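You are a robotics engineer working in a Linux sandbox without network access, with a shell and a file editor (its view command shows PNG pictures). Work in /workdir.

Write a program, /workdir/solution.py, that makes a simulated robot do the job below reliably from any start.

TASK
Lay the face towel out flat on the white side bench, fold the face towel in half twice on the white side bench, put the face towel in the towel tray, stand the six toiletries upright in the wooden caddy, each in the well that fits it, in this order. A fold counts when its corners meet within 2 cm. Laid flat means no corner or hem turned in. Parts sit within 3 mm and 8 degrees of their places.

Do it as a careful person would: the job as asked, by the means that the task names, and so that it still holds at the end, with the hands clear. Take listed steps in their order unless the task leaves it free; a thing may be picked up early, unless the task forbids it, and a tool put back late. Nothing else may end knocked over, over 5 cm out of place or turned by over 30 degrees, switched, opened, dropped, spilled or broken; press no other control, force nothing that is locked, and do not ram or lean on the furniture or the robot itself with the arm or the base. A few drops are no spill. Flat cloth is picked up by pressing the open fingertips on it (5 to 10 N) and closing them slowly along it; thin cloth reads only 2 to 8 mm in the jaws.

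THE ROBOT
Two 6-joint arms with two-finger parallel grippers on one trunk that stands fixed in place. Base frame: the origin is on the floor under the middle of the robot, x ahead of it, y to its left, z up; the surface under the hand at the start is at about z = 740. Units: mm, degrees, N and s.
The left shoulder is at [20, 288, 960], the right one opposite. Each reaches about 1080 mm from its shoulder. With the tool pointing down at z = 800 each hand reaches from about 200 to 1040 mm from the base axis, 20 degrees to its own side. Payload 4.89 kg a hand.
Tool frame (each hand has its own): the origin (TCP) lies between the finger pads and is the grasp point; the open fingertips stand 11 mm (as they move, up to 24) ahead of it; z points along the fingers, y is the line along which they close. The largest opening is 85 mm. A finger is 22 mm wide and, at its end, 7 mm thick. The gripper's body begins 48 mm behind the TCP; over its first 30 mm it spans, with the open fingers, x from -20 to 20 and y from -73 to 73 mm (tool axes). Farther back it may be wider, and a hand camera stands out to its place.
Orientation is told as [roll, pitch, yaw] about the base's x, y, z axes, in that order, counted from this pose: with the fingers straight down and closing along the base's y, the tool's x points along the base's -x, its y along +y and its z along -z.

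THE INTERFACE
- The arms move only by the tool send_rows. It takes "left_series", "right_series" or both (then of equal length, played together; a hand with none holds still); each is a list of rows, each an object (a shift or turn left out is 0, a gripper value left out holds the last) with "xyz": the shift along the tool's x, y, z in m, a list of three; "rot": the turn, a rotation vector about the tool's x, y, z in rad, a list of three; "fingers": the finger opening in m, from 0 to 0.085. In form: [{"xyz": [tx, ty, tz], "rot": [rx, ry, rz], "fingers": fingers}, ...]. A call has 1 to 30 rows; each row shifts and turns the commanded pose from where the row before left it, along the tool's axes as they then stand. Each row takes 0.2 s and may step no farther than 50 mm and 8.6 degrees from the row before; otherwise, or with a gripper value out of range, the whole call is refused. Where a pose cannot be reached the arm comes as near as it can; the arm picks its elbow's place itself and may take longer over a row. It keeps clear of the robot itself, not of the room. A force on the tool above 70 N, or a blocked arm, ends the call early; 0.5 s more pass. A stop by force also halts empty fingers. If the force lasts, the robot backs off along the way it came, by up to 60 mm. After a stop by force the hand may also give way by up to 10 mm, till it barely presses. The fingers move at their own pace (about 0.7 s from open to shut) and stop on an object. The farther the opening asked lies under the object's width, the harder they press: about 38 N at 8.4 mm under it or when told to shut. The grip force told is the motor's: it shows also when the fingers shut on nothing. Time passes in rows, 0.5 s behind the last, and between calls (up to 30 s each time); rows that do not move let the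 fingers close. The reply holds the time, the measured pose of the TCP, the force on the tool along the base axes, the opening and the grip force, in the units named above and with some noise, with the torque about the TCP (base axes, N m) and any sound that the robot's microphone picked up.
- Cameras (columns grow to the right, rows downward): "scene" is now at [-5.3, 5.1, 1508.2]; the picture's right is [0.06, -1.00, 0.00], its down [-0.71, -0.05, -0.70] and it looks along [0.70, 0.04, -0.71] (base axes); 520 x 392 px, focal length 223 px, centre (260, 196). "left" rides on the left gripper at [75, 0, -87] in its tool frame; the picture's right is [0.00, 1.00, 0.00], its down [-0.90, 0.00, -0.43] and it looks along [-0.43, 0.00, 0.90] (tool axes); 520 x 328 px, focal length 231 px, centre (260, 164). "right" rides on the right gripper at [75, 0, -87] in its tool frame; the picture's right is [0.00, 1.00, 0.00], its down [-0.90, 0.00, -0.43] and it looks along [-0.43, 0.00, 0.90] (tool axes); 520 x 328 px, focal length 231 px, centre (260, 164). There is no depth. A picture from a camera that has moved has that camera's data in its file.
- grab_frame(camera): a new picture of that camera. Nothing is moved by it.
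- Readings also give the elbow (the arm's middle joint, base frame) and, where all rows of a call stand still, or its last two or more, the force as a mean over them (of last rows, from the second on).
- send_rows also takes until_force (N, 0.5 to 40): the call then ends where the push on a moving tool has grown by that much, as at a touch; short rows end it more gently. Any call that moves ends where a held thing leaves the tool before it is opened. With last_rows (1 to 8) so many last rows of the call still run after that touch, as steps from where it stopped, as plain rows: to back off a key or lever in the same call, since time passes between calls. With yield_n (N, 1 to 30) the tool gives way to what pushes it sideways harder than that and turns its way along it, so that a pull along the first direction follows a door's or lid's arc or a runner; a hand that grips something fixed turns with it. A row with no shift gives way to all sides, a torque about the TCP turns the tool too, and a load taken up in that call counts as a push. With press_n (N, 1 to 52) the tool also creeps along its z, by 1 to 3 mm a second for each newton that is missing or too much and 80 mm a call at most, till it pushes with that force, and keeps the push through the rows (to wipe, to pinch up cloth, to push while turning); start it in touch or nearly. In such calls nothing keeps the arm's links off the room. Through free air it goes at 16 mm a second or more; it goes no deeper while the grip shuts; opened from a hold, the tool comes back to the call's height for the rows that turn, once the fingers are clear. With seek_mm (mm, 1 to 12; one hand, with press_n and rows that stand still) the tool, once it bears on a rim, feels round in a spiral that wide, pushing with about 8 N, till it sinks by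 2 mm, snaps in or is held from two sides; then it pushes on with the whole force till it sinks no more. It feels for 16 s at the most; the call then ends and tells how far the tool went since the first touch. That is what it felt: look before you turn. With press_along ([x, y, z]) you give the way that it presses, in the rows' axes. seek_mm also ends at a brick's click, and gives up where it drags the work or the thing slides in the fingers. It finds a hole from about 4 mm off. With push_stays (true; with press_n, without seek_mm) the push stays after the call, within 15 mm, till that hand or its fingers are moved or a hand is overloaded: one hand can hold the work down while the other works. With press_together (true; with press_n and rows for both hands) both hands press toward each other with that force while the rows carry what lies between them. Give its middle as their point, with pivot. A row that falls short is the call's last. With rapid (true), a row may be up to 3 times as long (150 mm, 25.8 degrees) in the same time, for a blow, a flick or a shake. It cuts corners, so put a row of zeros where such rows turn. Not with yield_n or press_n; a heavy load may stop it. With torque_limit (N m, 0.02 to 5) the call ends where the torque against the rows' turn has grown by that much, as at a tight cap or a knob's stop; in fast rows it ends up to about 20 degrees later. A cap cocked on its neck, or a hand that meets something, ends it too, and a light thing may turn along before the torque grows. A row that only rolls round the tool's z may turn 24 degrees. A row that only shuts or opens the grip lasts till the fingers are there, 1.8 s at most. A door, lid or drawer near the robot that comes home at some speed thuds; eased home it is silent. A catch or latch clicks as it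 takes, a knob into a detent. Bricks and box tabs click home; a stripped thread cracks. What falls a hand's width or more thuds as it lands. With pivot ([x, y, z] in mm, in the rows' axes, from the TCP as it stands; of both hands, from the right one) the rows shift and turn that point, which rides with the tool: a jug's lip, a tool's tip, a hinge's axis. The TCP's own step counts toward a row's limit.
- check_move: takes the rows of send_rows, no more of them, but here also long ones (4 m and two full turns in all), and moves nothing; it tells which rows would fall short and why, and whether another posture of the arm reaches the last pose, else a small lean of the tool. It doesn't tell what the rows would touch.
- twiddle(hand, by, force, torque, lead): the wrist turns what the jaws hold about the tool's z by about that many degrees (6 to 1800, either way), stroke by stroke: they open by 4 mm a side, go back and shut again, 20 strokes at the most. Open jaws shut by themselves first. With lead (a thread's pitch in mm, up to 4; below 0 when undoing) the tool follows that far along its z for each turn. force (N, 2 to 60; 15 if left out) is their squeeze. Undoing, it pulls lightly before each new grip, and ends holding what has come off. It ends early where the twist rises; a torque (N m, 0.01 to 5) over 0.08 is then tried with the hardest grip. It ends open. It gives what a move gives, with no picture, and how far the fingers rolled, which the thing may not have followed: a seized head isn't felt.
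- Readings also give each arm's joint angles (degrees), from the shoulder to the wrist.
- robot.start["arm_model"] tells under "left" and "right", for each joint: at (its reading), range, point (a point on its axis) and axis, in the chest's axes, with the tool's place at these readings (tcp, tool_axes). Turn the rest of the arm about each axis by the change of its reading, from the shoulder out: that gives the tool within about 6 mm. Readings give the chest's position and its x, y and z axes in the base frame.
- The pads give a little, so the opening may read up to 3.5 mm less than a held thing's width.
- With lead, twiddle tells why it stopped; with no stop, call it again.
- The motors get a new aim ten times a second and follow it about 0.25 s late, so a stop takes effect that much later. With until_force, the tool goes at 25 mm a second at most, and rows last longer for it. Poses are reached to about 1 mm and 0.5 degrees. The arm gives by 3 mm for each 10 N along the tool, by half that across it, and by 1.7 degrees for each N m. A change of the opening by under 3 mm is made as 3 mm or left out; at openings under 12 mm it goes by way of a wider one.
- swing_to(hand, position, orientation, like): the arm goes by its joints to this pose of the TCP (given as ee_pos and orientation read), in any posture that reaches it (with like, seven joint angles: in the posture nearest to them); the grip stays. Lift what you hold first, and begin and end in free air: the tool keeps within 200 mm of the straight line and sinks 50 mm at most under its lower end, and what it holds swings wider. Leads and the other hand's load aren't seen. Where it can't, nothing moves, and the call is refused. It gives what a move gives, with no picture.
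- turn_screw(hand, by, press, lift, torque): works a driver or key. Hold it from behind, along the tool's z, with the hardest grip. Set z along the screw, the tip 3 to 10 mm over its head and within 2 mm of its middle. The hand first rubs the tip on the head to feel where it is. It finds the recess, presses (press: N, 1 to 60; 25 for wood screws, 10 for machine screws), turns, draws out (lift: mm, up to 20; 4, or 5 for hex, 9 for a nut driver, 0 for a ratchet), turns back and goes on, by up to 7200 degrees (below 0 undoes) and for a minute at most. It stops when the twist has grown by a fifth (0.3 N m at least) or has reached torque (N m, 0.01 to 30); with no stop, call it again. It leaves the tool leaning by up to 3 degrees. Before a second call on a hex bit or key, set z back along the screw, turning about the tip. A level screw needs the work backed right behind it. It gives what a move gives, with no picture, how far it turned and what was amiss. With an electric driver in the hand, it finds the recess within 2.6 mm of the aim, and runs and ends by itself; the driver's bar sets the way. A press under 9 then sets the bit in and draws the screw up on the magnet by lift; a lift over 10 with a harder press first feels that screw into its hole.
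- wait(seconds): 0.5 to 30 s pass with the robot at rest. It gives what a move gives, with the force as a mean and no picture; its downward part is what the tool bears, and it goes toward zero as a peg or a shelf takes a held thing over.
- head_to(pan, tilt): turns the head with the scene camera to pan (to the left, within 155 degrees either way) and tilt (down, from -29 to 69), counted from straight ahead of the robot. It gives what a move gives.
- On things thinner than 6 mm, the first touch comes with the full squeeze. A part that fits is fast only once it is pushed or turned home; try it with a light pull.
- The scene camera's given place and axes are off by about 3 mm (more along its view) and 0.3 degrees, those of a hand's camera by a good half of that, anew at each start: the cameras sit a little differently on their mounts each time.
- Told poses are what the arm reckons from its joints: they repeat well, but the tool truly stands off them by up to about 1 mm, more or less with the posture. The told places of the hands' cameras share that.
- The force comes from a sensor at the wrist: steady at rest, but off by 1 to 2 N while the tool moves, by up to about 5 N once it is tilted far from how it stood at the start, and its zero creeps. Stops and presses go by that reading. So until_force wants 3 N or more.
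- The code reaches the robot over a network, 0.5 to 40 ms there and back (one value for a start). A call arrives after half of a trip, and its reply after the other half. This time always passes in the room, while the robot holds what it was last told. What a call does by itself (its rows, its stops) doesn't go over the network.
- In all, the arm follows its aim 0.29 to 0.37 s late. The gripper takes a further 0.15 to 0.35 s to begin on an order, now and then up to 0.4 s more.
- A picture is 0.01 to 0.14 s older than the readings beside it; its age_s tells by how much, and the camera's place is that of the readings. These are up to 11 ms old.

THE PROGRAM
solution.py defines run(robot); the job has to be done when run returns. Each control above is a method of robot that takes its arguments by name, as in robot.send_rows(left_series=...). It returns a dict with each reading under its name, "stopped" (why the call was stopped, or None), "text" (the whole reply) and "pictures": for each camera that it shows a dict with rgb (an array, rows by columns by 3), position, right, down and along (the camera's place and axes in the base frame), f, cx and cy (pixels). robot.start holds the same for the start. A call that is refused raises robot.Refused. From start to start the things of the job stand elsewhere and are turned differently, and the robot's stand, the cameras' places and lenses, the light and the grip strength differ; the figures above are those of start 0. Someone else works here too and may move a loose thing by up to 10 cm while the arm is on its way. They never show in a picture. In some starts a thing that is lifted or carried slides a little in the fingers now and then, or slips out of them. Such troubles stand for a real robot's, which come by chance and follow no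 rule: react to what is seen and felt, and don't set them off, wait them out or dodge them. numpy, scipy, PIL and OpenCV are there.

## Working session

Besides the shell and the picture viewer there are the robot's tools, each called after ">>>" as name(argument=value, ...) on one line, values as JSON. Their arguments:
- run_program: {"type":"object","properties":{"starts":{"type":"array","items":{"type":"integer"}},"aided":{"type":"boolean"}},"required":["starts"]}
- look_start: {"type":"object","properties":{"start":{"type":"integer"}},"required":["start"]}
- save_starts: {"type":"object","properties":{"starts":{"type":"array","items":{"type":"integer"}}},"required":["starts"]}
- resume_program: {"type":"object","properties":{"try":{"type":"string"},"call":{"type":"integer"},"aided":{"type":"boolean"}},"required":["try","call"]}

Start 0 reads:
clock: 0.0
left_ee_pos: [544.6, 134.6, 1080.4]
left_orientation: [-0.1, -0.1, 0.0]
left_force: [0.0, 0.0, 0.0]
left_torque: [0.0, 0.0, 0.0]
left_gripper_width: 85.0
left_grip_force: 0.0
left_joint angles: [16.7, 7.9, 0.0, 90.8, 98.8, 90.0, 16.7]
left_elbow: [113.8, 397.0, 1381.0]
right_ee_pos: [671.7, -419.8, 991.7]
right_orientation: [0.0, -0.1, 0.0]
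right_force: [0.0, 0.0, 0.0]
right_torque: [0.0, 0.0, 0.0]
right_gripper_width: 85.0
right_grip_force: 0.1
right_joint angles: [-12.6, 17.5, 0.0, 92.2, 109.7, 90.0, -12.7]
right_elbow: [185.9, -441.0, 1365.1]
chest position: [-0.1, -0.0, 960.0]
chest axes: [[1.0, 0.0, 0.0], [0.0, 1.0, 0.0], [0.0, 0.0, 1.0]]
head pan, tilt: [3.6, 45.6]
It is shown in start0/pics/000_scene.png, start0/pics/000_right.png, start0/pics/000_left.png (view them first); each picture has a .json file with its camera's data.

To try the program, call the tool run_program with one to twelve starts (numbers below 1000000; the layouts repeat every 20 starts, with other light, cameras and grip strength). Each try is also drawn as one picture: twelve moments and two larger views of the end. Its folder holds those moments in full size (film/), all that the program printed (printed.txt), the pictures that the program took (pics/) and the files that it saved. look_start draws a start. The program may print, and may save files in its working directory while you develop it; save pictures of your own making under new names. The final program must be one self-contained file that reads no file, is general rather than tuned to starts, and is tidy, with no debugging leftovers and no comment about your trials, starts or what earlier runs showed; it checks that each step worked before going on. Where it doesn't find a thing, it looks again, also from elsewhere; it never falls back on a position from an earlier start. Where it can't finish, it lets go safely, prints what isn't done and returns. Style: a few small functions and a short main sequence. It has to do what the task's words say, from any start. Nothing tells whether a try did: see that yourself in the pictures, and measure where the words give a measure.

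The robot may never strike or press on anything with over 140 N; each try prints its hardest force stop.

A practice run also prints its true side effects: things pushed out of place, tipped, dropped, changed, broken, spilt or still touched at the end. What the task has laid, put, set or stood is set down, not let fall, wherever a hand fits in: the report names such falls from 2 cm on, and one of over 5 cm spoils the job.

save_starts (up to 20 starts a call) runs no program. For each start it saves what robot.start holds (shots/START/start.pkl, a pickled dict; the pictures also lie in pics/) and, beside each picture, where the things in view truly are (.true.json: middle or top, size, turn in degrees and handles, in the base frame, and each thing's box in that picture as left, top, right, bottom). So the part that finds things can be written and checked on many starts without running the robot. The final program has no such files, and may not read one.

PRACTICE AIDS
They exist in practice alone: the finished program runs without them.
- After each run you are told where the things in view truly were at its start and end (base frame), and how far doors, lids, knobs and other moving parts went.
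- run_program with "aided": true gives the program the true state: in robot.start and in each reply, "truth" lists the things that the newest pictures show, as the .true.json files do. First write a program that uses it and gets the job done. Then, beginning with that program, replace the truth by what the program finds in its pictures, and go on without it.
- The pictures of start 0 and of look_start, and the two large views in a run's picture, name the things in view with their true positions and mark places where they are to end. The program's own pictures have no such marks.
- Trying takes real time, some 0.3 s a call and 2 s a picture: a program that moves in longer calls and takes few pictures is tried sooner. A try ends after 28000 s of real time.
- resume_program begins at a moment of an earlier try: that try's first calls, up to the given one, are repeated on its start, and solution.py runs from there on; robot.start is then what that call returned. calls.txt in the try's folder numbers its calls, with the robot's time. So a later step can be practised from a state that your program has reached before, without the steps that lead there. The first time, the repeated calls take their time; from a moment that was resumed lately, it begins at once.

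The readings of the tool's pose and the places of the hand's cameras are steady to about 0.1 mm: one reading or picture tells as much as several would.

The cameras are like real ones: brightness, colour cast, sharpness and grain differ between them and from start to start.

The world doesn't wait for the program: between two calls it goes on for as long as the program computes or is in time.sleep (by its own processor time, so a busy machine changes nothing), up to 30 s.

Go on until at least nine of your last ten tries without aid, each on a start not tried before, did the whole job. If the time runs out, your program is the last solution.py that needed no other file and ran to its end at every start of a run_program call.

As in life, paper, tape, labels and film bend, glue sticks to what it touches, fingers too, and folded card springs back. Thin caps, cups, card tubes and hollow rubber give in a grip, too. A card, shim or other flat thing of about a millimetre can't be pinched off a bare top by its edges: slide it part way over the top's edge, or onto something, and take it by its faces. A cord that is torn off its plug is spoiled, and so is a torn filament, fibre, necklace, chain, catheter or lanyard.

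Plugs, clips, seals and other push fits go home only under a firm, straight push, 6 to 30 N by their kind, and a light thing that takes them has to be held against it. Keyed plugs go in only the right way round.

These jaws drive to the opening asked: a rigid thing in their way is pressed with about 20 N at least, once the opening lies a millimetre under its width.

```bash
cd /workdir; ls -laR . | head -50; cat start0/pics/*.json; nproc; free -g; python3 -V
```

```text
.:
total 16
drwxr-xr-x  4 agent agent 4096 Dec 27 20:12 .
drwxr-xr-x 22 root  root  4096 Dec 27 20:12 ..
drwxr-xr-x  2 agent agent 4096 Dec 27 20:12 pics
drwxr-xr-x  3 agent agent 4096 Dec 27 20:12 start0

./pics:
total 8
drwxr-xr-x 2 agent agent 4096 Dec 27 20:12 .
drwxr-xr-x 4 agent agent 4096 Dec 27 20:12 ..

./start0:
total 12
drwxr-xr-x 3 agent agent 4096 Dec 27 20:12 .
drwxr-xr-x 4 agent agent 4096 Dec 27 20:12 ..
drwxr-xr-x 2 agent agent 4096 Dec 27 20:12 pics

./start0/pics:
total 764
drwxr-xr-x 2 agent agent   4096 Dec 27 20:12 .
drwxr-xr-x 3 agent agent   4096 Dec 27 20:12 ..
-rw-r--r-- 1 agent agent    194 Jan  1  1970 000_left.json
-rw-r--r-- 1 agent agent 235151 Jan  1  1970 000_left.png
-rw-r--r-- 1 agent agent    190 Jan  1  1970 000_right.json
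-rw-r--r-- 1 agent agent 255375 Jan  1  1970 000_right.png
-rw-r--r-- 1 agent agent    192 Jan  1  1970 000_scene.json
-rw-r--r-- 1 agent agent 263791 Jan  1  1970 000_scene.png
{"position": [468.3, 134.2, 1167.7], "right": [-0.0006, 1.0, -0.0015], "down": [0.9019, 0.0011, 0.4319], "along": [0.4319, -0.0011, -0.9019], "f": 231.3, "cx": 260.0, "cy": 164.0, "age_s": 0.04}{"position": [597.2, -419.4, 1078.7], "right": [-0.0011, 1.0, 0.0], "down": [0.9022, 0.001, 0.4313], "along": [0.4313, 0.0005, -0.9022], "f": 231.3, "cx": 260.0, "cy": 164.0, "age_s": 0.044}{"position": [-5.3, 5.1, 1508.2], "right": [0.0632, -0.998, 0.0], "down": [-0.7128, -0.0451, -0.6999], "along": [0.6985, 0.0442, -0.7142], "f": 222.8, "cx": 260.0, "cy": 196.0, "age_s": 0.047}2
               total        used        free      shared  buff/cache   available
Mem:               3           0           3           0           0           3
Swap:              0           0           0
Python 3.13.15
```

View /workdir/start0/pics/000_scene.png

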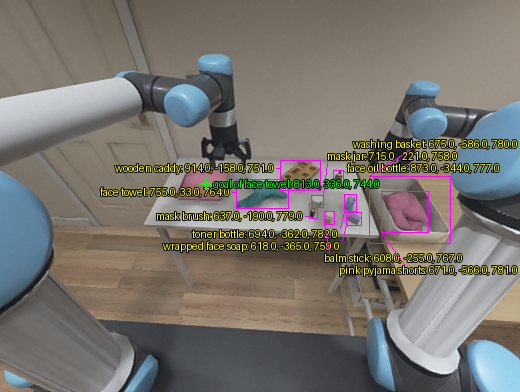

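View /workdir/start0/pics/000_left.png

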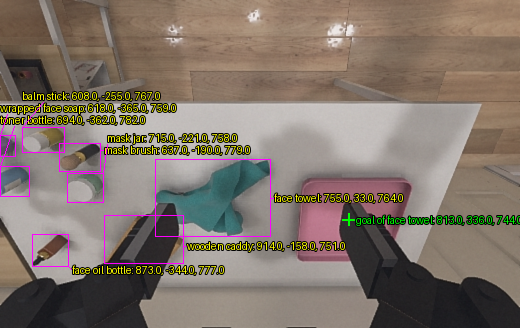

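View /workdir/start0/pics/000_right.png

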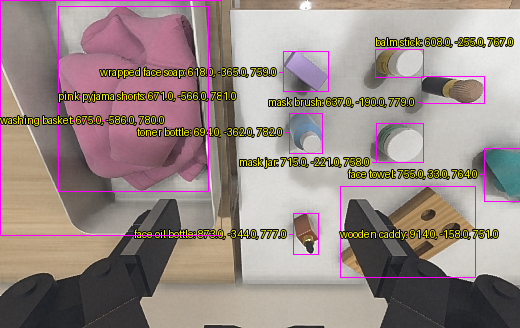

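>>> save_starts(starts=[0,1,2,3,4,5,6,7,8,9,10,11,12,13,14,15,16,17,18,19])

```text
shots/0: start.pkl, pics/000_scene.true.json, pics/000_right.true.json, pics/000_left.true.json
shots/1: start.pkl, pics/000_scene.true.json, pics/000_right.true.json, pics/000_left.true.json
shots/2: start.pkl, pics/000_scene.true.json, pics/000_right.true.json, pics/000_left.true.json
shots/3: start.pkl, pics/000_scene.true.json, pics/000_right.true.json, pics/000_left.true.json
shots/4: start.pkl, pics/000_scene.true.json, pics/000_right.true.json, pics/000_left.true.json
shots/5: start.pkl, pics/000_scene.true.json, pics/000_right.true.json, pics/000_left.true.json
shots/6: start.pkl, pics/000_scene.true.json, pics/000_right.true.json, pics/000_left.true.json
shots/7: start.pkl, pics/000_scene.true.json, pics/000_right.true.json, pics/000_left.true.json
shots/8: start.pkl, pics/000_scene.true.json, pics/000_right.true.json, pics/000_left.true.json
shots/9: start.pkl, pics/000_scene.true.json, pics/000_right.true.json, pics/000_left.true.json
shots/10: start.pkl, pics/000_scene.true.json, pics/000_right.true.json, pics/000_left.true.json
shots/11: start.pkl, pics/000_scene.true.json, pics/000_right.true.json, pics/000_left.true.json
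shots/12: start.pkl, pics/000_scene.true.json, pics/000_right.true.json, pics/000_left.true.json
shots/13: start.pkl, pics/000_scene.true.json, pics/000_right.true.json, pics/000_left.true.json
shots/14: start.pkl, pics/000_scene.true.json, pics/000_right.true.json, pics/000_left.true.json
shots/15: start.pkl, pics/000_scene.true.json, pics/000_right.true.json, pics/000_left.true.json
shots/16: start.pkl, pics/000_scene.true.json, pics/000_right.true.json, pics/000_left.true.json
shots/17: start.pkl, pics/000_scene.true.json, pics/000_right.true.json, pics/000_left.true.json
shots/18: start.pkl, pics/000_scene.true.json, pics/000_right.true.json, pics/000_left.true.json
shots/19: start.pkl, pics/000_scene.true.json, pics/000_right.true.json, pics/000_left.true.json
```

```bash
cd /workdir; ls shots/0/pics; cat shots/0/pics/000_scene.true.json; echo; python3 -c "
import pickle
d=pickle.load(open('shots/0/start.pkl','rb'))
for k,v in d.items():
    if k=='pictures':
        for c,p in v.items(): print(c,{a:(b if a!='rgb' else b.shape) for a,b in p.items()})
    else: print(k,':',v)
"; pip list 2>/dev/null
```

```text
000_left.json
000_left.png
000_left.true.json
000_right.json
000_right.png
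000_right.true.json
000_scene.json
000_scene.png
000_scene.true.json
{"time_s": 0.0, "things": [{"name": "face towel", "centre": [755.0, 33.0, 764.0], "corners": [[662.0, 151.0, 743.0], [739.0, -83.0, 755.0], [824.0, 15.0, 755.0], [688.0, 154.0, 755.0]], "top_z": 798.0, "own_corners": [[835.0, 60.0, 752.0], [758.0, 10.0, 743.0], [824.0, 15.0, 755.0], [662.0, 151.0, 743.0]], "lies_open": 0.22, "box": [236, 179, 288, 208]}, {"name": "towel tray", "top": [813.0, 336.0, 744.0], "size": [219.0, 219.0], "yaw": -90.0}, {"name": "wooden caddy", "centre": [914.0, -158.0, 751.0], "size": [200.0, 118.0, 22.0], "yaw": 141.0, "tilt": 0, "foot_top_z": [740.0, 762.0], "box": [280, 160, 320, 190]}, {"name": "toner bottle", "centre": [694.0, -362.0, 782.0], "size": [36.0, 36.0, 84.0], "yaw": 114.0, "tilt": 0, "foot_top_z": [740.0, 824.0], "box": [344, 194, 356, 211]}, {"name": "face oil bottle", "centre": [873.0, -344.0, 777.0], "size": [28.0, 28.0, 75.0], "yaw": 35.0, "tilt": 0, "foot_top_z": [740.0, 815.0], "box": [333, 170, 343, 184]}, {"name": "mask brush", "centre": [637.0, -190.0, 779.0], "size": [25.0, 25.0, 78.0], "yaw": -2.0, "tilt": 0, "foot_top_z": [740.0, 818.0], "box": [309, 203, 317, 218]}, {"name": "mask jar", "centre": [715.0, -221.0, 758.0], "size": [48.0, 48.0, 36.0], "yaw": -31.0, "tilt": 0, "foot_top_z": [740.0, 776.0], "box": [311, 195, 323, 207]}, {"name": "wrapped face soap", "centre": [618.0, -365.0, 759.0], "size": [50.0, 22.0, 38.0], "yaw": 55.0, "tilt": 0, "foot_top_z": [740.0, 778.0], "box": [346, 212, 361, 225]}, {"name": "balm stick", "centre": [608.0, -255.0, 767.0], "size": [29.0, 29.0, 54.0], "yaw": 39.0, "tilt": 0, "foot_top_z": [740.0, 794.0], "box": [324, 211, 334, 224]}, {"name": "pink pyjama shorts", "centre": [671.0, -566.0, 781.0], "corners": [[563.0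, -502.0, 788.0], [570.0, -634.0, 747.0], [761.0, -668.0, 751.0], [745.0, -493.0, 770.0]], "top_z": 871.0, "own_corners": [[627.0, -551.0, 745.0], [635.0, -662.0, 746.0], [748.0, -666.0, 745.0], [770.0, -537.0, 747.0]], "lies_open": 0.17, "neck": [699.0, -632.0, 745.0], "box": [381, 191, 428, 232]}, {"name": "washing basket", "centre": [675.0, -586.0, 780.0], "size": [205.0, 320.0, 80.0], "yaw": -90.0, "tilt": 0, "foot_top_z": [740.0, 820.0], "box": [369, 176, 450, 243]}]}
stopped : None
text : clock: 0.0
left_ee_pos: [544.6, 134.6, 1080.4]
left_orientation: [-0.1, -0.1, 0.0]
left_force: [0.0, 0.0, 0.0]
left_torque: [0.0, 0.0, 0.0]
left_gripper_width: 85.0
left_grip_force: 0.0
left_joint angles: [16.7, 7.9, 0.0, 90.8, 98.8, 90.0, 16.7]
left_elbow: [113.8, 397.0, 1381.0]
right_ee_pos: [671.7, -419.8, 991.7]
right_orientation: [0.0, -0.1, 0.0]
right_force: [0.0, 0.0, 0.0]
right_torque: [0.0, 0.0, 0.0]
right_gripper_width: 85.0
right_grip_force: 0.1
right_joint angles: [-12.6, 17.5, 0.0, 92.2, 109.7, 90.0, -12.7]
right_elbow: [185.9, -441.0, 1365.1]
chest position: [-0.1, -0.0, 960.0]
chest axes: [[1.0, 0.0, 0.0], [0.0, 1.0, 0.0], [0.0, 0.0, 1.0]]
head pan, tilt: [3.6, 45.6]
clock : 0.0
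left_ee_pos : [544.6, 134.6, 1080.4]
left_orientation : [-0.1, -0.1, 0.0]
left_force : [0.0, 0.0, 0.0]
left_torque : [0.0, 0.0, 0.0]
left_gripper_width : 85.0
left_grip_force : 0.0
left_joint angles : [16.7, 7.9, 0.0, 90.8, 98.8, 90.0, 16.7]
left_elbow : [113.8, 397.0, 1381.0]
right_ee_pos : [671.7, -419.8, 991.7]
right_orientation : [0.0, -0.1, 0.0]
right_force : [0.0, 0.0, 0.0]
right_torque : [0.0, 0.0, 0.0]
right_gripper_width : 85.0
right_grip_force : 0.1
right_joint angles : [-12.6, 17.5, 0.0, 92.2, 109.7, 90.0, -12.7]
right_elbow : [185.9, -441.0, 1365.1]
chest position : [-0.1, -0.0, 960.0]
chest axes : [[1.0, 0.0, 0.0], [0.0, 1.0, 0.0], [0.0, 0.0, 1.0]]
head pan, tilt : [3.6, 45.6]
scene {'position': array([  -5.3,    5.1, 1508.2]), 'right': array([ 0.0632, -0.998 ,  0.    ]), 'down': array([-0.7128, -0.0451, -0.6999]), 'along': array([ 0.6985,  0.0442, -0.7142]), 'f': 222.8, 'cx': 260.0, 'cy': 196.0, 'age_s': 0.047, 'rgb': (392, 520, 3)}
right {'position': array([ 597.2, -419.4, 1078.7]), 'right': array([-0.0011,  1.    ,  0.    ]), 'down': array([0.9022, 0.001 , 0.4313]), 'along': array([ 4.313e-01,  5.000e-04, -9.022e-01]), 'f': 231.3, 'cx': 260.0, 'cy': 164.0, 'age_s': 0.044, 'rgb': (328, 520, 3)}
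left {'position': array([ 468.3,  134.2, 1167.7]), 'right': array([-6.0e-04,  1.0e+00, -1.5e-03]), 'down': array([0.9019, 0.0011, 0.4319]), 'along': array([ 0.4319, -0.0011, -0.9019]), 'f': 231.3, 'cx': 260.0, 'cy': 164.0, 'age_s': 0.04, 'rgb': (328, 520, 3)}
arm_model : {'left': {'at': [16.7, 7.86, 0.0, 90.78, 98.76, 89.96, 16.7], 'range': [[-170.0, 170.0], [-95.0, 112.0], [0.0, 0.0], [2.0, 164.0], [-66.0, 273.0], [-170.0, 170.0], [-175.0, 175.0]], 'point': [[60.0, 420.0, 0.0], [20.4, 287.8, 0.0], [20.4, 287.8, 0.0], [113.6, 396.6, 421.0], [484.8, 285.2, 362.1], [448.4, 163.6, 362.1], [544.3, 134.7, 262.4]], 'axis': [[0.0, 0.0, -1.0], [0.2873, 0.9578, 0.0], [0.0, 0.0, 0.0], [0.2873, 0.9578, 0.0], [-0.2873, -0.9578, 0.0], [0.9578, -0.2873, 0.0021], [-0.0018, 0.0013, 1.0]], 'slides': [False, False, False, False, False, False, False], 'tcp': [544.6, 134.6, 120.3], 'tool_axes': [[-1.0, -0.0001, -0.0018], [-0.0001, 1.0, -0.0013], [0.0018, -0.0013, -1.0]]}, 'right': {'at': [-12.64, 17.46, 0.0, 92.17, 109.68, 89.98, -12.66], 'range': [[-170.0, 170.0], [-95.0, 112.0], [0.0, 0.0], [2.0, 164.0], [-66.0, 273.0], [-170.0, 170.0], [-175.0, 175.0]], 'point': [[60.0, -420.0, 0.0], [90.2, -285.3, 0.0], [90.2, -285.3, 0.0], [186.0, -441.1, 405.4], [546.2, -521.9, 273.8], [574.0, -398.0, 273.8], [671.7, -419.9, 173.8]], 'axis': [[0.0, 0.0, 1.0], [0.2189, 0.9758, 0.0], [0.0, 0.0, 0.0], [0.2189, 0.9758, 0.0], [-0.2189, -0.9758, 0.0], [-0.9758, 0.2189, -0.0009], [0.001, 0.0001, -1.0]], 'slides': [False, False, False, False, False, False, False], 'tcp': [671.8, -419.8, 31.8], 'tool_axes': [[-1.0, -0.0004, -0.001], [-0.0004, 1.0, 0.0001], [0.001, 0.0001, -1.0]]}}
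```

```bash
cd /workdir; python3 -c "
import json
for s in range(20):
    th={}
    for c in ['scene','left','right']:
        for t in json.load(open(f'shots/{s}/pics/000_{c}.true.json'))['things']:
            th.setdefault(t['name'],t)
    print('---',s)
    for n,t in th.items():
        t={k:v for k,v in t.items() if k not in('box','name','tilt','corners','neck')}
        print(' ',n,json.dumps(t).replace('.0','').replace('\"',''))
"; python3 -m pip list 2>/dev/null; which gcc g++ cc
```

```text
--- 0
  face towel {centre: [755, 33, 764], top_z: 798, own_corners: [[835, 60, 752], [758, 10, 743], [824, 15, 755], [662, 151, 743]], lies_open: 0.22}
  towel tray {top: [813, 336, 744], size: [219, 219], yaw: -90}
  wooden caddy {centre: [914, -158, 751], size: [200, 118, 22], yaw: 141, foot_top_z: [740, 762]}
  toner bottle {centre: [694, -362, 782], size: [36, 36, 84], yaw: 114, foot_top_z: [740, 824]}
  face oil bottle {centre: [873, -344, 777], size: [28, 28, 75], yaw: 35, foot_top_z: [740, 815]}
  mask brush {centre: [637, -190, 779], size: [25, 25, 78], yaw: -2, foot_top_z: [740, 818]}
  mask jar {centre: [715, -221, 758], size: [48, 48, 36], yaw: -31, foot_top_z: [740, 776]}
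  wrapped face soap {centre: [618, -365, 759], size: [50, 22, 38], yaw: 55, foot_top_z: [740, 778]}
  balm stick {centre: [608, -255, 767], size: [29, 29, 54], yaw: 39, foot_top_z: [740, 794]}
  pink pyjama shorts {centre: [671, -566, 781], top_z: 871, own_corners: [[627, -551, 745], [635, -662, 746], [748, -666, 745], [770, -537, 747]], lies_open: 0.17}
  washing basket {centre: [675, -586, 780], size: [205, 320, 80], yaw: -90, foot_top_z: [740, 820]}
--- 1
  face towel {centre: [647, -55, 763], top_z: 800, own_corners: [[729, 26, 744], [657, -91, 743], [708, -101, 743], [542, 57, 744]], lies_open: 0.24}
  towel tray {top: [763, 239, 744], size: [219, 219], yaw: -86}
  wooden caddy {centre: [826, -278, 751], size: [200, 118, 22], yaw: -109, foot_top_z: [740, 762]}
  toner bottle {centre: [567, -400, 782], size: [36, 36, 84], yaw: -86, foot_top_z: [740, 824]}
  face oil bottle {centre: [489, -520, 777], size: [28, 28, 75], yaw: 83, foot_top_z: [740, 815]}
  mask brush {centre: [531, -474, 779], size: [25, 25, 78], yaw: 2, foot_top_z: [740, 818]}
  mask jar {centre: [691, -459, 758], size: [48, 48, 36], yaw: -110, foot_top_z: [740, 776]}
  wrapped face soap {centre: [611, -318, 759], size: [50, 22, 38], yaw: -40, foot_top_z: [740, 778]}
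  balm stick {centre: [578, -456, 767], size: [29, 29, 54], yaw: 165, foot_top_z: [740, 794]}
  pink pyjama shorts {centre: [571, -666, 781], top_z: 871, own_corners: [[527, -651, 745], [535, -762, 746], [648, -766, 745], [671, -637, 747]], lies_open: 0.17}
  washing basket {centre: [575, -686, 780], size: [205, 320, 80], yaw: -90, foot_top_z: [740, 820]}
  light switch rocker {centre: [935, 250, 1143], handles: [[936, 250, 1123]], moves: turns, axis: [0, -1, 0], pivot: [937, 250, 1143], now: 7, shut_open: [-7, 7]}
--- 2
  face towel {centre: [673, 178, 763], top_z: 803, own_corners: [[779, 213, 745], [672, 140, 742], [728, 100, 743], [589, 313, 743]], lies_open: 0.25}
  white side bench {top: [748, 140, 740], size: [990, 485], yaw: 90}
  towel tray {top: [778, 455, 744], size: [219, 219], yaw: -93}
  wooden caddy {centre: [822, -114, 751], size: [200, 118, 22], yaw: -1, foot_top_z: [740, 762]}
  toner bottle {centre: [638, -86, 782], size: [36, 36, 84], yaw: 65, foot_top_z: [740, 824]}
  face oil bottle {centre: [556, -306, 777], size: [28, 28, 75], yaw: 68, foot_top_z: [740, 815]}
  mask brush {centre: [609, -277, 779], size: [25, 25, 78], yaw: -56, foot_top_z: [740, 818]}
  mask jar {centre: [659, -193, 758], size: [48, 48, 36], yaw: -21, foot_top_z: [740, 776]}
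  wrapped face soap {centre: [884, -232, 759], size: [50, 22, 38], yaw: -162, foot_top_z: [740, 778]}
  balm stick {centre: [538, -173, 767], size: [29, 29, 54], yaw: 66, foot_top_z: [740, 794]}
  pink pyjama shorts {centre: [621, -466, 781], top_z: 871, own_corners: [[577, -451, 745], [585, -562, 746], [698, -566, 745], [720, -437, 747]], lies_open: 0.17}
  washing basket {centre: [625, -486, 780], size: [205, 320, 80], yaw: -90, foot_top_z: [740, 820]}
--- 3
  face towel {centre: [696, 48, 763], top_z: 799, own_corners: [[782, 131, 745], [707, 14, 744], [763, 14, 758], [584, 152, 743]], lies_open: 0.24}
  towel tray {top: [715, 317, 744], size: [219, 219], yaw: -93}
  wooden caddy {centre: [845, -333, 751], size: [200, 118, 22], yaw: 69, foot_top_z: [740, 762]}
  toner bottle {centre: [554, -411, 782], size: [36, 36, 84], yaw: 21, foot_top_z: [740, 824]}
  face oil bottle {centre: [548, -347, 777], size: [28, 28, 75], yaw: -160, foot_top_z: [740, 815]}
  mask brush {centre: [714, -237, 779], size: [25, 25, 78], yaw: -75, foot_top_z: [740, 818]}
  mask jar {centre: [673, -420, 758], size: [48, 48, 36], yaw: 98, foot_top_z: [740, 776]}
  wrapped face soap {centre: [665, -162, 759], size: [50, 22, 38], yaw: 151, foot_top_z: [740, 778]}
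  balm stick {centre: [576, -176, 767], size: [29, 29, 54], yaw: 95, foot_top_z: [740, 794]}
  pink pyjama shorts {centre: [621, -566, 781], top_z: 871, own_corners: [[577, -551, 745], [585, -662, 746], [698, -666, 745], [721, -537, 747]], lies_open: 0.17}
  washing basket {centre: [625, -586, 780], size: [205, 320, 80], yaw: -90, foot_top_z: [740, 820]}
  light switch rocker {centre: [985, 350, 1143], handles: [[986, 350, 1123]], moves: turns, axis: [0, -1, 0], pivot: [987, 350, 1143], now: 7, shut_open: [-7, 7]}
--- 4
  face towel {centre: [739, -6, 763], top_z: 799, own_corners: [[849, 35, 745], [737, -40, 744], [785, -70, 751], [670, 133, 743]], lies_open: 0.23}
  towel tray {top: [831, 294, 744], size: [219, 219], yaw: -89}
  wooden caddy {centre: [852, -219, 751], size: [200, 118, 22], yaw: 82, foot_top_z: [740, 762]}
  toner bottle {centre: [737, -368, 782], size: [36, 36, 84], yaw: -167, foot_top_z: [740, 824]}
  face oil bottle {centre: [600, -412, 777], size: [28, 28, 75], yaw: 85, foot_top_z: [740, 815]}
  mask brush {centre: [716, -302, 779], size: [25, 25, 78], yaw: -171, foot_top_z: [740, 818]}
  mask jar {centre: [551, -208, 758], size: [48, 48, 36], yaw: 18, foot_top_z: [740, 776]}
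  wrapped face soap {centre: [854, -399, 759], size: [50, 22, 38], yaw: 85, foot_top_z: [740, 778]}
  balm stick {centre: [663, -462, 767], size: [29, 29, 54], yaw: 125, foot_top_z: [740, 794]}
  pink pyjama shorts {centre: [621, -616, 781], top_z: 871, own_corners: [[577, -601, 745], [585, -712, 746], [698, -716, 745], [720, -587, 747]], lies_open: 0.17}
  washing basket {centre: [625, -636, 780], size: [205, 320, 80], yaw: -90, foot_top_z: [740, 820]}
  light switch rocker {centre: [986, 300, 1143], handles: [[986, 300, 1123]], moves: turns, axis: [0, -1, 0], pivot: [987, 300, 1143], now: 7, shut_open: [-7, 7]}
--- 5
  face towel {centre: [722, 146, 764], top_z: 803, own_corners: [[765, 256, 743], [738, 124, 742], [797, 161, 753], [582, 192, 743]], lies_open: 0.23}
  white side bench {top: [797, 90, 740], size: [990, 485], yaw: 90}
  towel tray {top: [852, 427, 744], size: [219, 219], yaw: -95}
  wooden caddy {centre: [861, -177, 751], size: [200, 118, 22], yaw: 47, foot_top_z: [740, 762]}
  toner bottle {centre: [629, -190, 782], size: [36, 36, 84], yaw: 90, foot_top_z: [740, 824]}
  face oil bottle {centre: [668, -247, 777], size: [28, 28, 75], yaw: -163, foot_top_z: [740, 815]}
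  mask brush {centre: [893, -328, 779], size: [25, 25, 78], yaw: 154, foot_top_z: [740, 818]}
  mask jar {centre: [729, -344, 758], size: [48, 48, 36], yaw: 43, foot_top_z: [740, 776]}
  wrapped face soap {centre: [604, -323, 759], size: [50, 22, 38], yaw: 164, foot_top_z: [740, 778]}
  balm stick {centre: [618, -380, 767], size: [29, 29, 54], yaw: 48, foot_top_z: [740, 794]}
  pink pyjama shorts {centre: [671, -516, 781], top_z: 871, own_corners: [[627, -501, 745], [635, -612, 746], [748, -616, 745], [770, -487, 747]], lies_open: 0.17}
  washing basket {centre: [675, -536, 780], size: [205, 320, 80], yaw: -90, foot_top_z: [740, 820]}
--- 6
  face towel {centre: [741, 49, 762], top_z: 797, own_corners: [[815, 141, 744], [754, 17, 744], [810, 16, 756], [623, 145, 743]], lies_open: 0.24}
  white side bench {top: [747, 40, 740], size: [990, 485], yaw: 90}
  towel tray {top: [723, 373, 744], size: [219, 219], yaw: -78}
  wooden caddy {centre: [846, -322, 751], size: [200, 118, 22], yaw: 32, foot_top_z: [740, 762]}
  toner bottle {centre: [593, -219, 782], size: [36, 36, 84], yaw: -35, foot_top_z: [740, 824]}
  face oil bottle {centre: [672, -270, 777], size: [28, 28, 75], yaw: -100, foot_top_z: [740, 815]}
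  mask brush {centre: [537, -233, 779], size: [25, 25, 78], yaw: -1, foot_top_z: [740, 818]}
  mask jar {centre: [526, -304, 758], size: [48, 48, 36], yaw: -22, foot_top_z: [740, 776]}
  wrapped face soap {centre: [602, -315, 759], size: [50, 22, 38], yaw: 36, foot_top_z: [740, 778]}
  balm stick {centre: [658, -377, 767], size: [29, 29, 54], yaw: 2, foot_top_z: [740, 794]}
  pink pyjama shorts {centre: [621, -566, 781], top_z: 871, own_corners: [[577, -551, 745], [585, -662, 746], [698, -666, 745], [721, -537, 747]], lies_open: 0.17}
  washing basket {centre: [625, -586, 780], size: [205, 320, 80], yaw: -90, foot_top_z: [740, 820]}
--- 7
  face towel {centre: [678, -12, 766], top_z: 810, own_corners: [[757, 77, 743], [684, -37, 743], [747, -10, 773], [566, 74, 743]], lies_open: 0.25}
  white side bench {top: [698, -60, 740], size: [990, 485], yaw: 90}
  towel tray {top: [670, 278, 744], size: [219, 219], yaw: -78}
  wooden caddy {centre: [762, -312, 751], size: [200, 118, 22], yaw: 165, foot_top_z: [740, 762]}
  toner bottle {centre: [579, -326, 782], size: [36, 36, 84], yaw: -68, foot_top_z: [740, 824]}
  face oil bottle {centre: [499, -507, 777], size: [28, 28, 75], yaw: -144, foot_top_z: [740, 815]}
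  mask brush {centre: [832, -506, 779], size: [25, 25, 78], yaw: -12, foot_top_z: [740, 818]}
  mask jar {centre: [582, -499, 758], size: [48, 48, 36], yaw: -124, foot_top_z: [740, 776]}
  wrapped face soap {centre: [492, -271, 759], size: [50, 22, 38], yaw: 135, foot_top_z: [740, 778]}
  balm stick {centre: [572, -396, 767], size: [29, 29, 54], yaw: 121, foot_top_z: [740, 794]}
  pink pyjama shorts {centre: [571, -666, 781], top_z: 871, own_corners: [[527, -651, 745], [535, -762, 746], [648, -766, 745], [671, -637, 747]], lies_open: 0.17}
  washing basket {centre: [575, -686, 780], size: [205, 320, 80], yaw: -90, foot_top_z: [740, 820]}
  light switch rocker {centre: [935, 250, 1143], handles: [[936, 250, 1123]], moves: turns, axis: [0, -1, 0], pivot: [937, 250, 1143], now: 7, shut_open: [-7, 7]}
--- 8
  face towel {centre: [775, 135, 766], top_z: 803, own_corners: [[825, 199, 778], [783, 115, 743], [836, 153, 764], [658, 213, 744]], lies_open: 0.23}
  white side bench {top: [798, 90, 740], size: [990, 485], yaw: 90}
  towel tray {top: [718, 363, 744], size: [219, 219], yaw: -86}
  wooden caddy {centre: [902, -191, 751], size: [200, 118, 22], yaw: 33, foot_top_z: [740, 762]}
  toner bottle {centre: [655, -235, 782], size: [36, 36, 84], yaw: 24, foot_top_z: [740, 824]}
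  face oil bottle {centre: [752, -140, 777], size: [28, 28, 75], yaw: 67, foot_top_z: [740, 815]}
  mask brush {centre: [595, -255, 779], size: [25, 25, 78], yaw: -64, foot_top_z: [740, 818]}
  mask jar {centre: [658, -133, 758], size: [48, 48, 36], yaw: -148, foot_top_z: [740, 776]}
  wrapped face soap {centre: [729, -235, 759], size: [50, 22, 38], yaw: -87, foot_top_z: [740, 778]}
  balm stick {centre: [588, -201, 767], size: [29, 29, 54], yaw: 93, foot_top_z: [740, 794]}
  pink pyjama shorts {centre: [671, -516, 781], top_z: 871, own_corners: [[627, -501, 745], [635, -612, 746], [748, -616, 745], [770, -487, 747]], lies_open: 0.17}
--- 9
  face towel {centre: [692, -16, 762], top_z: 796, own_corners: [[791, 45, 746], [694, -43, 743], [760, -49, 743], [599, 102, 743]], lies_open: 0.24}
  white side bench {top: [747, 40, 740], size: [990, 485], yaw: 90}
  towel tray {top: [662, 314, 744], size: [219, 219], yaw: -90}
  wooden caddy {centre: [896, -307, 751], size: [200, 118, 22], yaw: 117, foot_top_z: [740, 762]}
  toner bottle {centre: [618, -179, 782], size: [36, 36, 84], yaw: -67, foot_top_z: [740, 824]}
  face oil bottle {centre: [652, -275, 777], size: [28, 28, 75], yaw: -135, foot_top_z: [740, 815]}
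  mask brush {centre: [587, -403, 779], size: [25, 25, 78], yaw: 78, foot_top_z: [740, 818]}
  mask jar {centre: [583, -313, 758], size: [48, 48, 36], yaw: 26, foot_top_z: [740, 776]}
  wrapped face soap {centre: [727, -381, 759], size: [50, 22, 38], yaw: 16, foot_top_z: [740, 778]}
  balm stick {centre: [748, -222, 767], size: [29, 29, 54], yaw: -11, foot_top_z: [740, 794]}
  pink pyjama shorts {centre: [621, -566, 781], top_z: 871, own_corners: [[577, -551, 745], [585, -662, 746], [698, -666, 745], [721, -537, 747]], lies_open: 0.17}
  washing basket {centre: [625, -586, 780], size: [205, 320, 80], yaw: -90, foot_top_z: [740, 820]}
--- 10
  face towel {centre: [755, -46, 762], top_z: 801, own_corners: [[835, 39, 744], [767, -82, 743], [831, -65, 751], [647, 58, 743]], lies_open: 0.24}
  white side bench {top: [848, -60, 740], size: [990, 485], yaw: 90}
  towel tray {top: [842, 270, 744], size: [219, 219], yaw: -88}
  wooden caddy {centre: [968, -467, 751], size: [200, 118, 22], yaw: 4, foot_top_z: [740, 762]}
  toner bottle {centre: [734, -399, 782], size: [36, 36, 84], yaw: -139, foot_top_z: [740, 824]}
  face oil bottle {centre: [786, -501, 777], size: [28, 28, 75], yaw: -141, foot_top_z: [740, 815]}
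  mask brush {centre: [792, -250, 779], size: [25, 25, 78], yaw: 4, foot_top_z: [740, 818]}
  mask jar {centre: [998, -251, 758], size: [48, 48, 36], yaw: -150, foot_top_z: [740, 776]}
  wrapped face soap {centre: [650, -478, 759], size: [50, 22, 38], yaw: 25, foot_top_z: [740, 778]}
  balm stick {centre: [721, -255, 767], size: [29, 29, 54], yaw: 110, foot_top_z: [740, 794]}
  pink pyjama shorts {centre: [721, -666, 781], top_z: 871, own_corners: [[677, -651, 745], [685, -762, 746], [798, -766, 745], [821, -637, 747]], lies_open: 0.17}
  washing basket {centre: [725, -686, 780], size: [205, 320, 80], yaw: -90, foot_top_z: [740, 820]}
--- 11
  face towel {centre: [734, 58, 762], top_z: 797, own_corners: [[822, 133, 745], [743, 24, 744], [796, 15, 752], [632, 171, 743]], lies_open: 0.24}
  white side bench {top: [748, -10, 740], size: [990, 485], yaw: 90}
  towel tray {top: [727, 327, 744], size: [219, 219], yaw: -80}
  wooden caddy {centre: [870, -234, 751], size: [200, 118, 22], yaw: -125, foot_top_z: [740, 762]}
  toner bottle {centre: [601, -328, 782], size: [36, 36, 84], yaw: -152, foot_top_z: [740, 824]}
  face oil bottle {centre: [555, -250, 777], size: [28, 28, 75], yaw: 180, foot_top_z: [740, 815]}
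  mask brush {centre: [650, -476, 779], size: [25, 25, 78], yaw: -81, foot_top_z: [740, 818]}
  mask jar {centre: [764, -440, 758], size: [48, 48, 36], yaw: -153, foot_top_z: [740, 776]}
  wrapped face soap {centre: [713, -275, 759], size: [50, 22, 38], yaw: 115, foot_top_z: [740, 778]}
  balm stick {centre: [704, -214, 767], size: [29, 29, 54], yaw: 77, foot_top_z: [740, 794]}
  pink pyjama shorts {centre: [621, -616, 781], top_z: 871, own_corners: [[577, -601, 745], [585, -712, 746], [698, -716, 745], [721, -587, 747]], lies_open: 0.17}
  washing basket {centre: [625, -636, 780], size: [205, 320, 80], yaw: -90, foot_top_z: [740, 820]}
--- 12
  face towel {centre: [768, 145, 763], top_z: 799, own_corners: [[858, 218, 745], [775, 111, 744], [831, 105, 747], [665, 258, 743]], lies_open: 0.23}
  white side bench {top: [797, 90, 740], size: [990, 485], yaw: 90}
  towel tray {top: [847, 381, 744], size: [219, 219], yaw: -87}
  wooden caddy {centre: [830, -196, 751], size: [200, 118, 22], yaw: -175, foot_top_z: [740, 762]}
  toner bottle {centre: [594, -240, 782], size: [36, 36, 84], yaw: -134, foot_top_z: [740, 824]}
  face oil bottle {centre: [736, -307, 777], size: [28, 28, 75], yaw: 25, foot_top_z: [740, 815]}
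  mask brush {centre: [659, -232, 779], size: [25, 25, 78], yaw: -125, foot_top_z: [740, 818]}
  mask jar {centre: [869, -315, 758], size: [48, 48, 36], yaw: 54, foot_top_z: [740, 776]}
  wrapped face soap {centre: [647, -148, 759], size: [50, 22, 38], yaw: 82, foot_top_z: [740, 778]}
  balm stick {centre: [642, -359, 767], size: [29, 29, 54], yaw: 41, foot_top_z: [740, 794]}
  pink pyjama shorts {centre: [671, -516, 781], top_z: 871, own_corners: [[627, -501, 745], [635, -612, 746], [748, -616, 745], [770, -487, 747]], lies_open: 0.17}
  washing basket {centre: [675, -536, 780], size: [205, 320, 80], yaw: -90, foot_top_z: [740, 820]}
--- 13
  face towel {centre: [783, 87, 766], top_z: 802, own_corners: [[856, 159, 762], [789, 68, 743], [851, 103, 750], [661, 159, 743]], lies_open: 0.22}
  white side bench {top: [747, 40, 740], size: [990, 485], yaw: 90}
  towel tray {top: [725, 353, 744], size: [219, 219], yaw: -109}
  wooden caddy {centre: [825, -229, 751], size: [200, 118, 22], yaw: -90, foot_top_z: [740, 762]}
  toner bottle {centre: [688, -228, 782], size: [36, 36, 84], yaw: 62, foot_top_z: [740, 824]}
  face oil bottle {centre: [600, -281, 777], size: [28, 28, 75], yaw: 65, foot_top_z: [740, 815]}
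  mask brush {centre: [956, -222, 779], size: [25, 25, 78], yaw: 146, foot_top_z: [740, 818]}
  mask jar {centre: [605, -343, 758], size: [48, 48, 36], yaw: 180, foot_top_z: [740, 776]}
  wrapped face soap {centre: [530, -280, 759], size: [50, 22, 38], yaw: 174, foot_top_z: [740, 778]}
  balm stick {centre: [618, -180, 767], size: [29, 29, 54], yaw: 124, foot_top_z: [740, 794]}
  pink pyjama shorts {centre: [621, -566, 781], top_z: 871, own_corners: [[577, -551, 745], [585, -662, 746], [698, -666, 745], [721, -537, 747]], lies_open: 0.17}
  washing basket {centre: [625, -586, 780], size: [205, 320, 80], yaw: -90, foot_top_z: [740, 820]}
  light switch rocker {centre: [985, 350, 1143], handles: [[986, 350, 1123]], moves: turns, axis: [0, -1, 0], pivot: [987, 350, 1143], now: 7, shut_open: [-7, 7]}
--- 14
  face towel {centre: [817, 45, 764], top_z: 802, own_corners: [[901, 66, 746], [819, 18, 743], [881, 18, 759], [727, 167, 743]], lies_open: 0.22}
  white side bench {top: [797, 40, 740], size: [990, 485], yaw: 90}
  towel tray {top: [816, 366, 744], size: [219, 219], yaw: -89}
  wooden caddy {centre: [895, -218, 751], size: [200, 118, 22], yaw: -80, foot_top_z: [740, 762]}
  toner bottle {centre: [762, -244, 782], size: [36, 36, 84], yaw: -100, foot_top_z: [740, 824]}
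  face oil bottle {centre: [771, -169, 777], size: [28, 28, 75], yaw: -4, foot_top_z: [740, 815]}
  mask brush {centre: [729, -384, 779], size: [25, 25, 78], yaw: -158, foot_top_z: [740, 818]}
  mask jar {centre: [701, -299, 758], size: [48, 48, 36], yaw: -179, foot_top_z: [740, 776]}
  wrapped face soap {centre: [619, -339, 759], size: [50, 22, 38], yaw: 43, foot_top_z: [740, 778]}
  balm stick {centre: [617, -215, 767], size: [29, 29, 54], yaw: 120, foot_top_z: [740, 794]}
  pink pyjama shorts {centre: [671, -566, 781], top_z: 871, own_corners: [[627, -551, 745], [635, -662, 746], [748, -666, 745], [771, -537, 747]], lies_open: 0.17}
  washing basket {centre: [675, -586, 780], size: [205, 320, 80], yaw: -90, foot_top_z: [740, 820]}
--- 15
  face towel {centre: [656, 72, 765], top_z: 802, own_corners: [[706, 187, 745], [665, 50, 743], [726, 85, 754], [536, 151, 744]], lies_open: 0.24}
  white side bench {top: [748, 40, 740], size: [990, 485], yaw: 90}
  towel tray {top: [776, 369, 744], size: [219, 219], yaw: -97}
  wooden caddy {centre: [869, -306, 751], size: [200, 118, 22], yaw: 95, foot_top_z: [740, 762]}
  toner bottle {centre: [624, -201, 782], size: [36, 36, 84], yaw: 151, foot_top_z: [740, 824]}
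  face oil bottle {centre: [682, -353, 777], size: [28, 28, 75], yaw: -86, foot_top_z: [740, 815]}
  mask brush {centre: [645, -307, 779], size: [25, 25, 78], yaw: 174, foot_top_z: [740, 818]}
  mask jar {centre: [596, -379, 758], size: [48, 48, 36], yaw: 121, foot_top_z: [740, 776]}
  wrapped face soap {centre: [552, -171, 759], size: [50, 22, 38], yaw: -137, foot_top_z: [740, 778]}
  balm stick {centre: [734, -323, 767], size: [29, 29, 54], yaw: 119, foot_top_z: [740, 794]}
  pink pyjama shorts {centre: [621, -566, 781], top_z: 871, own_corners: [[577, -551, 745], [585, -662, 746], [698, -666, 745], [720, -537, 747]], lies_open: 0.17}
  washing basket {centre: [625, -586, 780], size: [205, 320, 80], yaw: -90, foot_top_z: [740, 820]}
--- 16
  face towel {centre: [667, -45, 763], top_z: 797, own_corners: [[750, -23, 752], [672, -71, 743], [733, -68, 759], [577, 77, 743]], lies_open: 0.23}
  white side bench {top: [747, -60, 740], size: [990, 485], yaw: 90}
  towel tray {top: [713, 237, 744], size: [219, 219], yaw: -73}
  wooden caddy {centre: [878, -317, 751], size: [200, 118, 22], yaw: 40, foot_top_z: [740, 762]}
  toner bottle {centre: [643, -311, 782], size: [36, 36, 84], yaw: 112, foot_top_z: [740, 824]}
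  face oil bottle {centre: [728, -431, 777], size: [28, 28, 75], yaw: -136, foot_top_z: [740, 815]}
  mask brush {centre: [558, -457, 779], size: [25, 25, 78], yaw: 3, foot_top_z: [740, 818]}
  mask jar {centre: [558, -293, 758], size: [48, 48, 36], yaw: 164, foot_top_z: [740, 776]}
  wrapped face soap {centre: [579, -398, 759], size: [50, 22, 38], yaw: 168, foot_top_z: [740, 778]}
  balm stick {centre: [714, -318, 767], size: [29, 29, 54], yaw: 106, foot_top_z: [740, 794]}
  pink pyjama shorts {centre: [621, -666, 781], top_z: 871, own_corners: [[577, -651, 745], [585, -762, 746], [698, -766, 745], [720, -637, 747]], lies_open: 0.17}
  washing basket {centre: [625, -686, 780], size: [205, 320, 80], yaw: -90, foot_top_z: [740, 820]}
--- 17
  face towel {centre: [743, 132, 764], top_z: 797, own_corners: [[825, 162, 745], [747, 110, 743], [808, 108, 769], [649, 248, 744]], lies_open: 0.22}
  white side bench {top: [797, 90, 740], size: [990, 485], yaw: 90}
  towel tray {top: [814, 394, 744], size: [219, 219], yaw: -64}
  wooden caddy {centre: [903, -137, 751], size: [200, 118, 22], yaw: -150, foot_top_z: [740, 762]}
  toner bottle {centre: [677, -150, 782], size: [36, 36, 84], yaw: -148, foot_top_z: [740, 824]}
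  face oil bottle {centre: [659, -361, 777], size: [28, 28, 75], yaw: 102, foot_top_z: [740, 815]}
  mask brush {centre: [598, -128, 779], size: [25, 25, 78], yaw: 133, foot_top_z: [740, 818]}
  mask jar {centre: [724, -230, 758], size: [48, 48, 36], yaw: -33, foot_top_z: [740, 776]}
  wrapped face soap {centre: [610, -227, 759], size: [50, 22, 38], yaw: -50, foot_top_z: [740, 778]}
  balm stick {centre: [856, -289, 767], size: [29, 29, 54], yaw: 136, foot_top_z: [740, 794]}
  pink pyjama shorts {centre: [671, -516, 781], top_z: 871, own_corners: [[627, -501, 745], [635, -612, 746], [748, -616, 745], [770, -487, 747]], lies_open: 0.17}
  washing basket {centre: [675, -536, 780], size: [205, 320, 80], yaw: -90, foot_top_z: [740, 820]}
--- 18
  face towel {centre: [734, 118, 763], top_z: 796, own_corners: [[817, 192, 747], [747, 86, 743], [802, 85, 753], [619, 216, 743]], lies_open: 0.24}
  white side bench {top: [747, 40, 740], size: [990, 485], yaw: 90}
  towel tray {top: [741, 335, 744], size: [219, 219], yaw: -107}
  wooden caddy {centre: [853, -195, 751], size: [200, 118, 22], yaw: -89, foot_top_z: [740, 762]}
  toner bottle {centre: [576, -263, 782], size: [36, 36, 84], yaw: -118, foot_top_z: [740, 824]}
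  face oil bottle {centre: [857, -362, 777], size: [28, 28, 75], yaw: 58, foot_top_z: [740, 815]}
  mask brush {centre: [594, -417, 779], size: [25, 25, 78], yaw: -173, foot_top_z: [740, 818]}
  mask jar {centre: [723, -282, 758], size: [48, 48, 36], yaw: -76, foot_top_z: [740, 776]}
  wrapped face soap {centre: [557, -186, 759], size: [50, 22, 38], yaw: 59, foot_top_z: [740, 778]}
  balm stick {centre: [663, -403, 767], size: [29, 29, 54], yaw: -156, foot_top_z: [740, 794]}
  pink pyjama shorts {centre: [621, -566, 781], top_z: 871, own_corners: [[577, -551, 745], [585, -662, 746], [698, -666, 745], [721, -537, 747]], lies_open: 0.17}
  washing basket {centre: [625, -586, 780], size: [205, 320, 80], yaw: -90, foot_top_z: [740, 820]}
--- 19
  face towel {centre: [765, 71, 765], top_z: 805, own_corners: [[869, 120, 744], [766, 39, 743], [812, 10, 749], [678, 178, 770]], lies_open: 0.23}
  white side bench {top: [747, 40, 740], size: [990, 485], yaw: 90}
  towel tray {top: [777, 300, 744], size: [219, 219], yaw: -85}
  wooden caddy {centre: [828, -260, 751], size: [200, 118, 22], yaw: -90, foot_top_z: [740, 762]}
  toner bottle {centre: [782, -404, 782], size: [36, 36, 84], yaw: 18, foot_top_z: [740, 824]}
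  face oil bottle {centre: [663, -301, 777], size: [28, 28, 75], yaw: -178, foot_top_z: [740, 815]}
  mask brush {centre: [933, -290, 779], size: [25, 25, 78], yaw: -51, foot_top_z: [740, 818]}
  mask jar {centre: [571, -351, 758], size: [48, 48, 36], yaw: -107, foot_top_z: [740, 776]}
  wrapped face soap {centre: [714, -168, 759], size: [50, 22, 38], yaw: -97, foot_top_z: [740, 778]}
  balm stick {centre: [564, -221, 767], size: [29, 29, 54], yaw: -25, foot_top_z: [740, 794]}
  pink pyjama shorts {centre: [621, -566, 781], top_z: 871, own_corners: [[577, -551, 745], [585, -662, 746], [698, -666, 745], [721, -537, 747]], lies_open: 0.17}
  washing basket {centre: [625, -586, 780], size: [205, 320, 80], yaw: -90, foot_top_z: [740, 820]}which: no gcc in (/usr/local/sbin:/usr/local/bin:/usr/sbin:/usr/bin:/sbin:/bin)
which: no g++ in (/usr/local/sbin:/usr/local/bin:/usr/sbin:/usr/bin:/sbin:/bin)
which: no cc in (/usr/local/sbin:/usr/local/bin:/usr/sbin:/usr/bin:/sbin:/bin)
```

```bash
cd /workdir; mkdir -p v; python3 -c "
import pickle, numpy as np, cv2
for c in ['scene','left','right']:
  for part in range(2):
    ims=[]
    for s in range(part*10,part*10+10):
        d=pickle.load(open(f'shots/{s}/start.pkl','rb'))
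        im=d['pictures'][c]['rgb'][:,:,::-1].copy()
        cv2.putText(im,str(s),(5,25),0,0.8,(0,0,255),2)
        ims.append(im)
    ims+= [np.zeros_like(ims[0])]*2
    cv2.imwrite(f'v/all_{c}{part}.png',np.vstack([np.hstack(ims[i*3:i*3+3]) for i in range(4)]))
"
```

```text
(no output)
```

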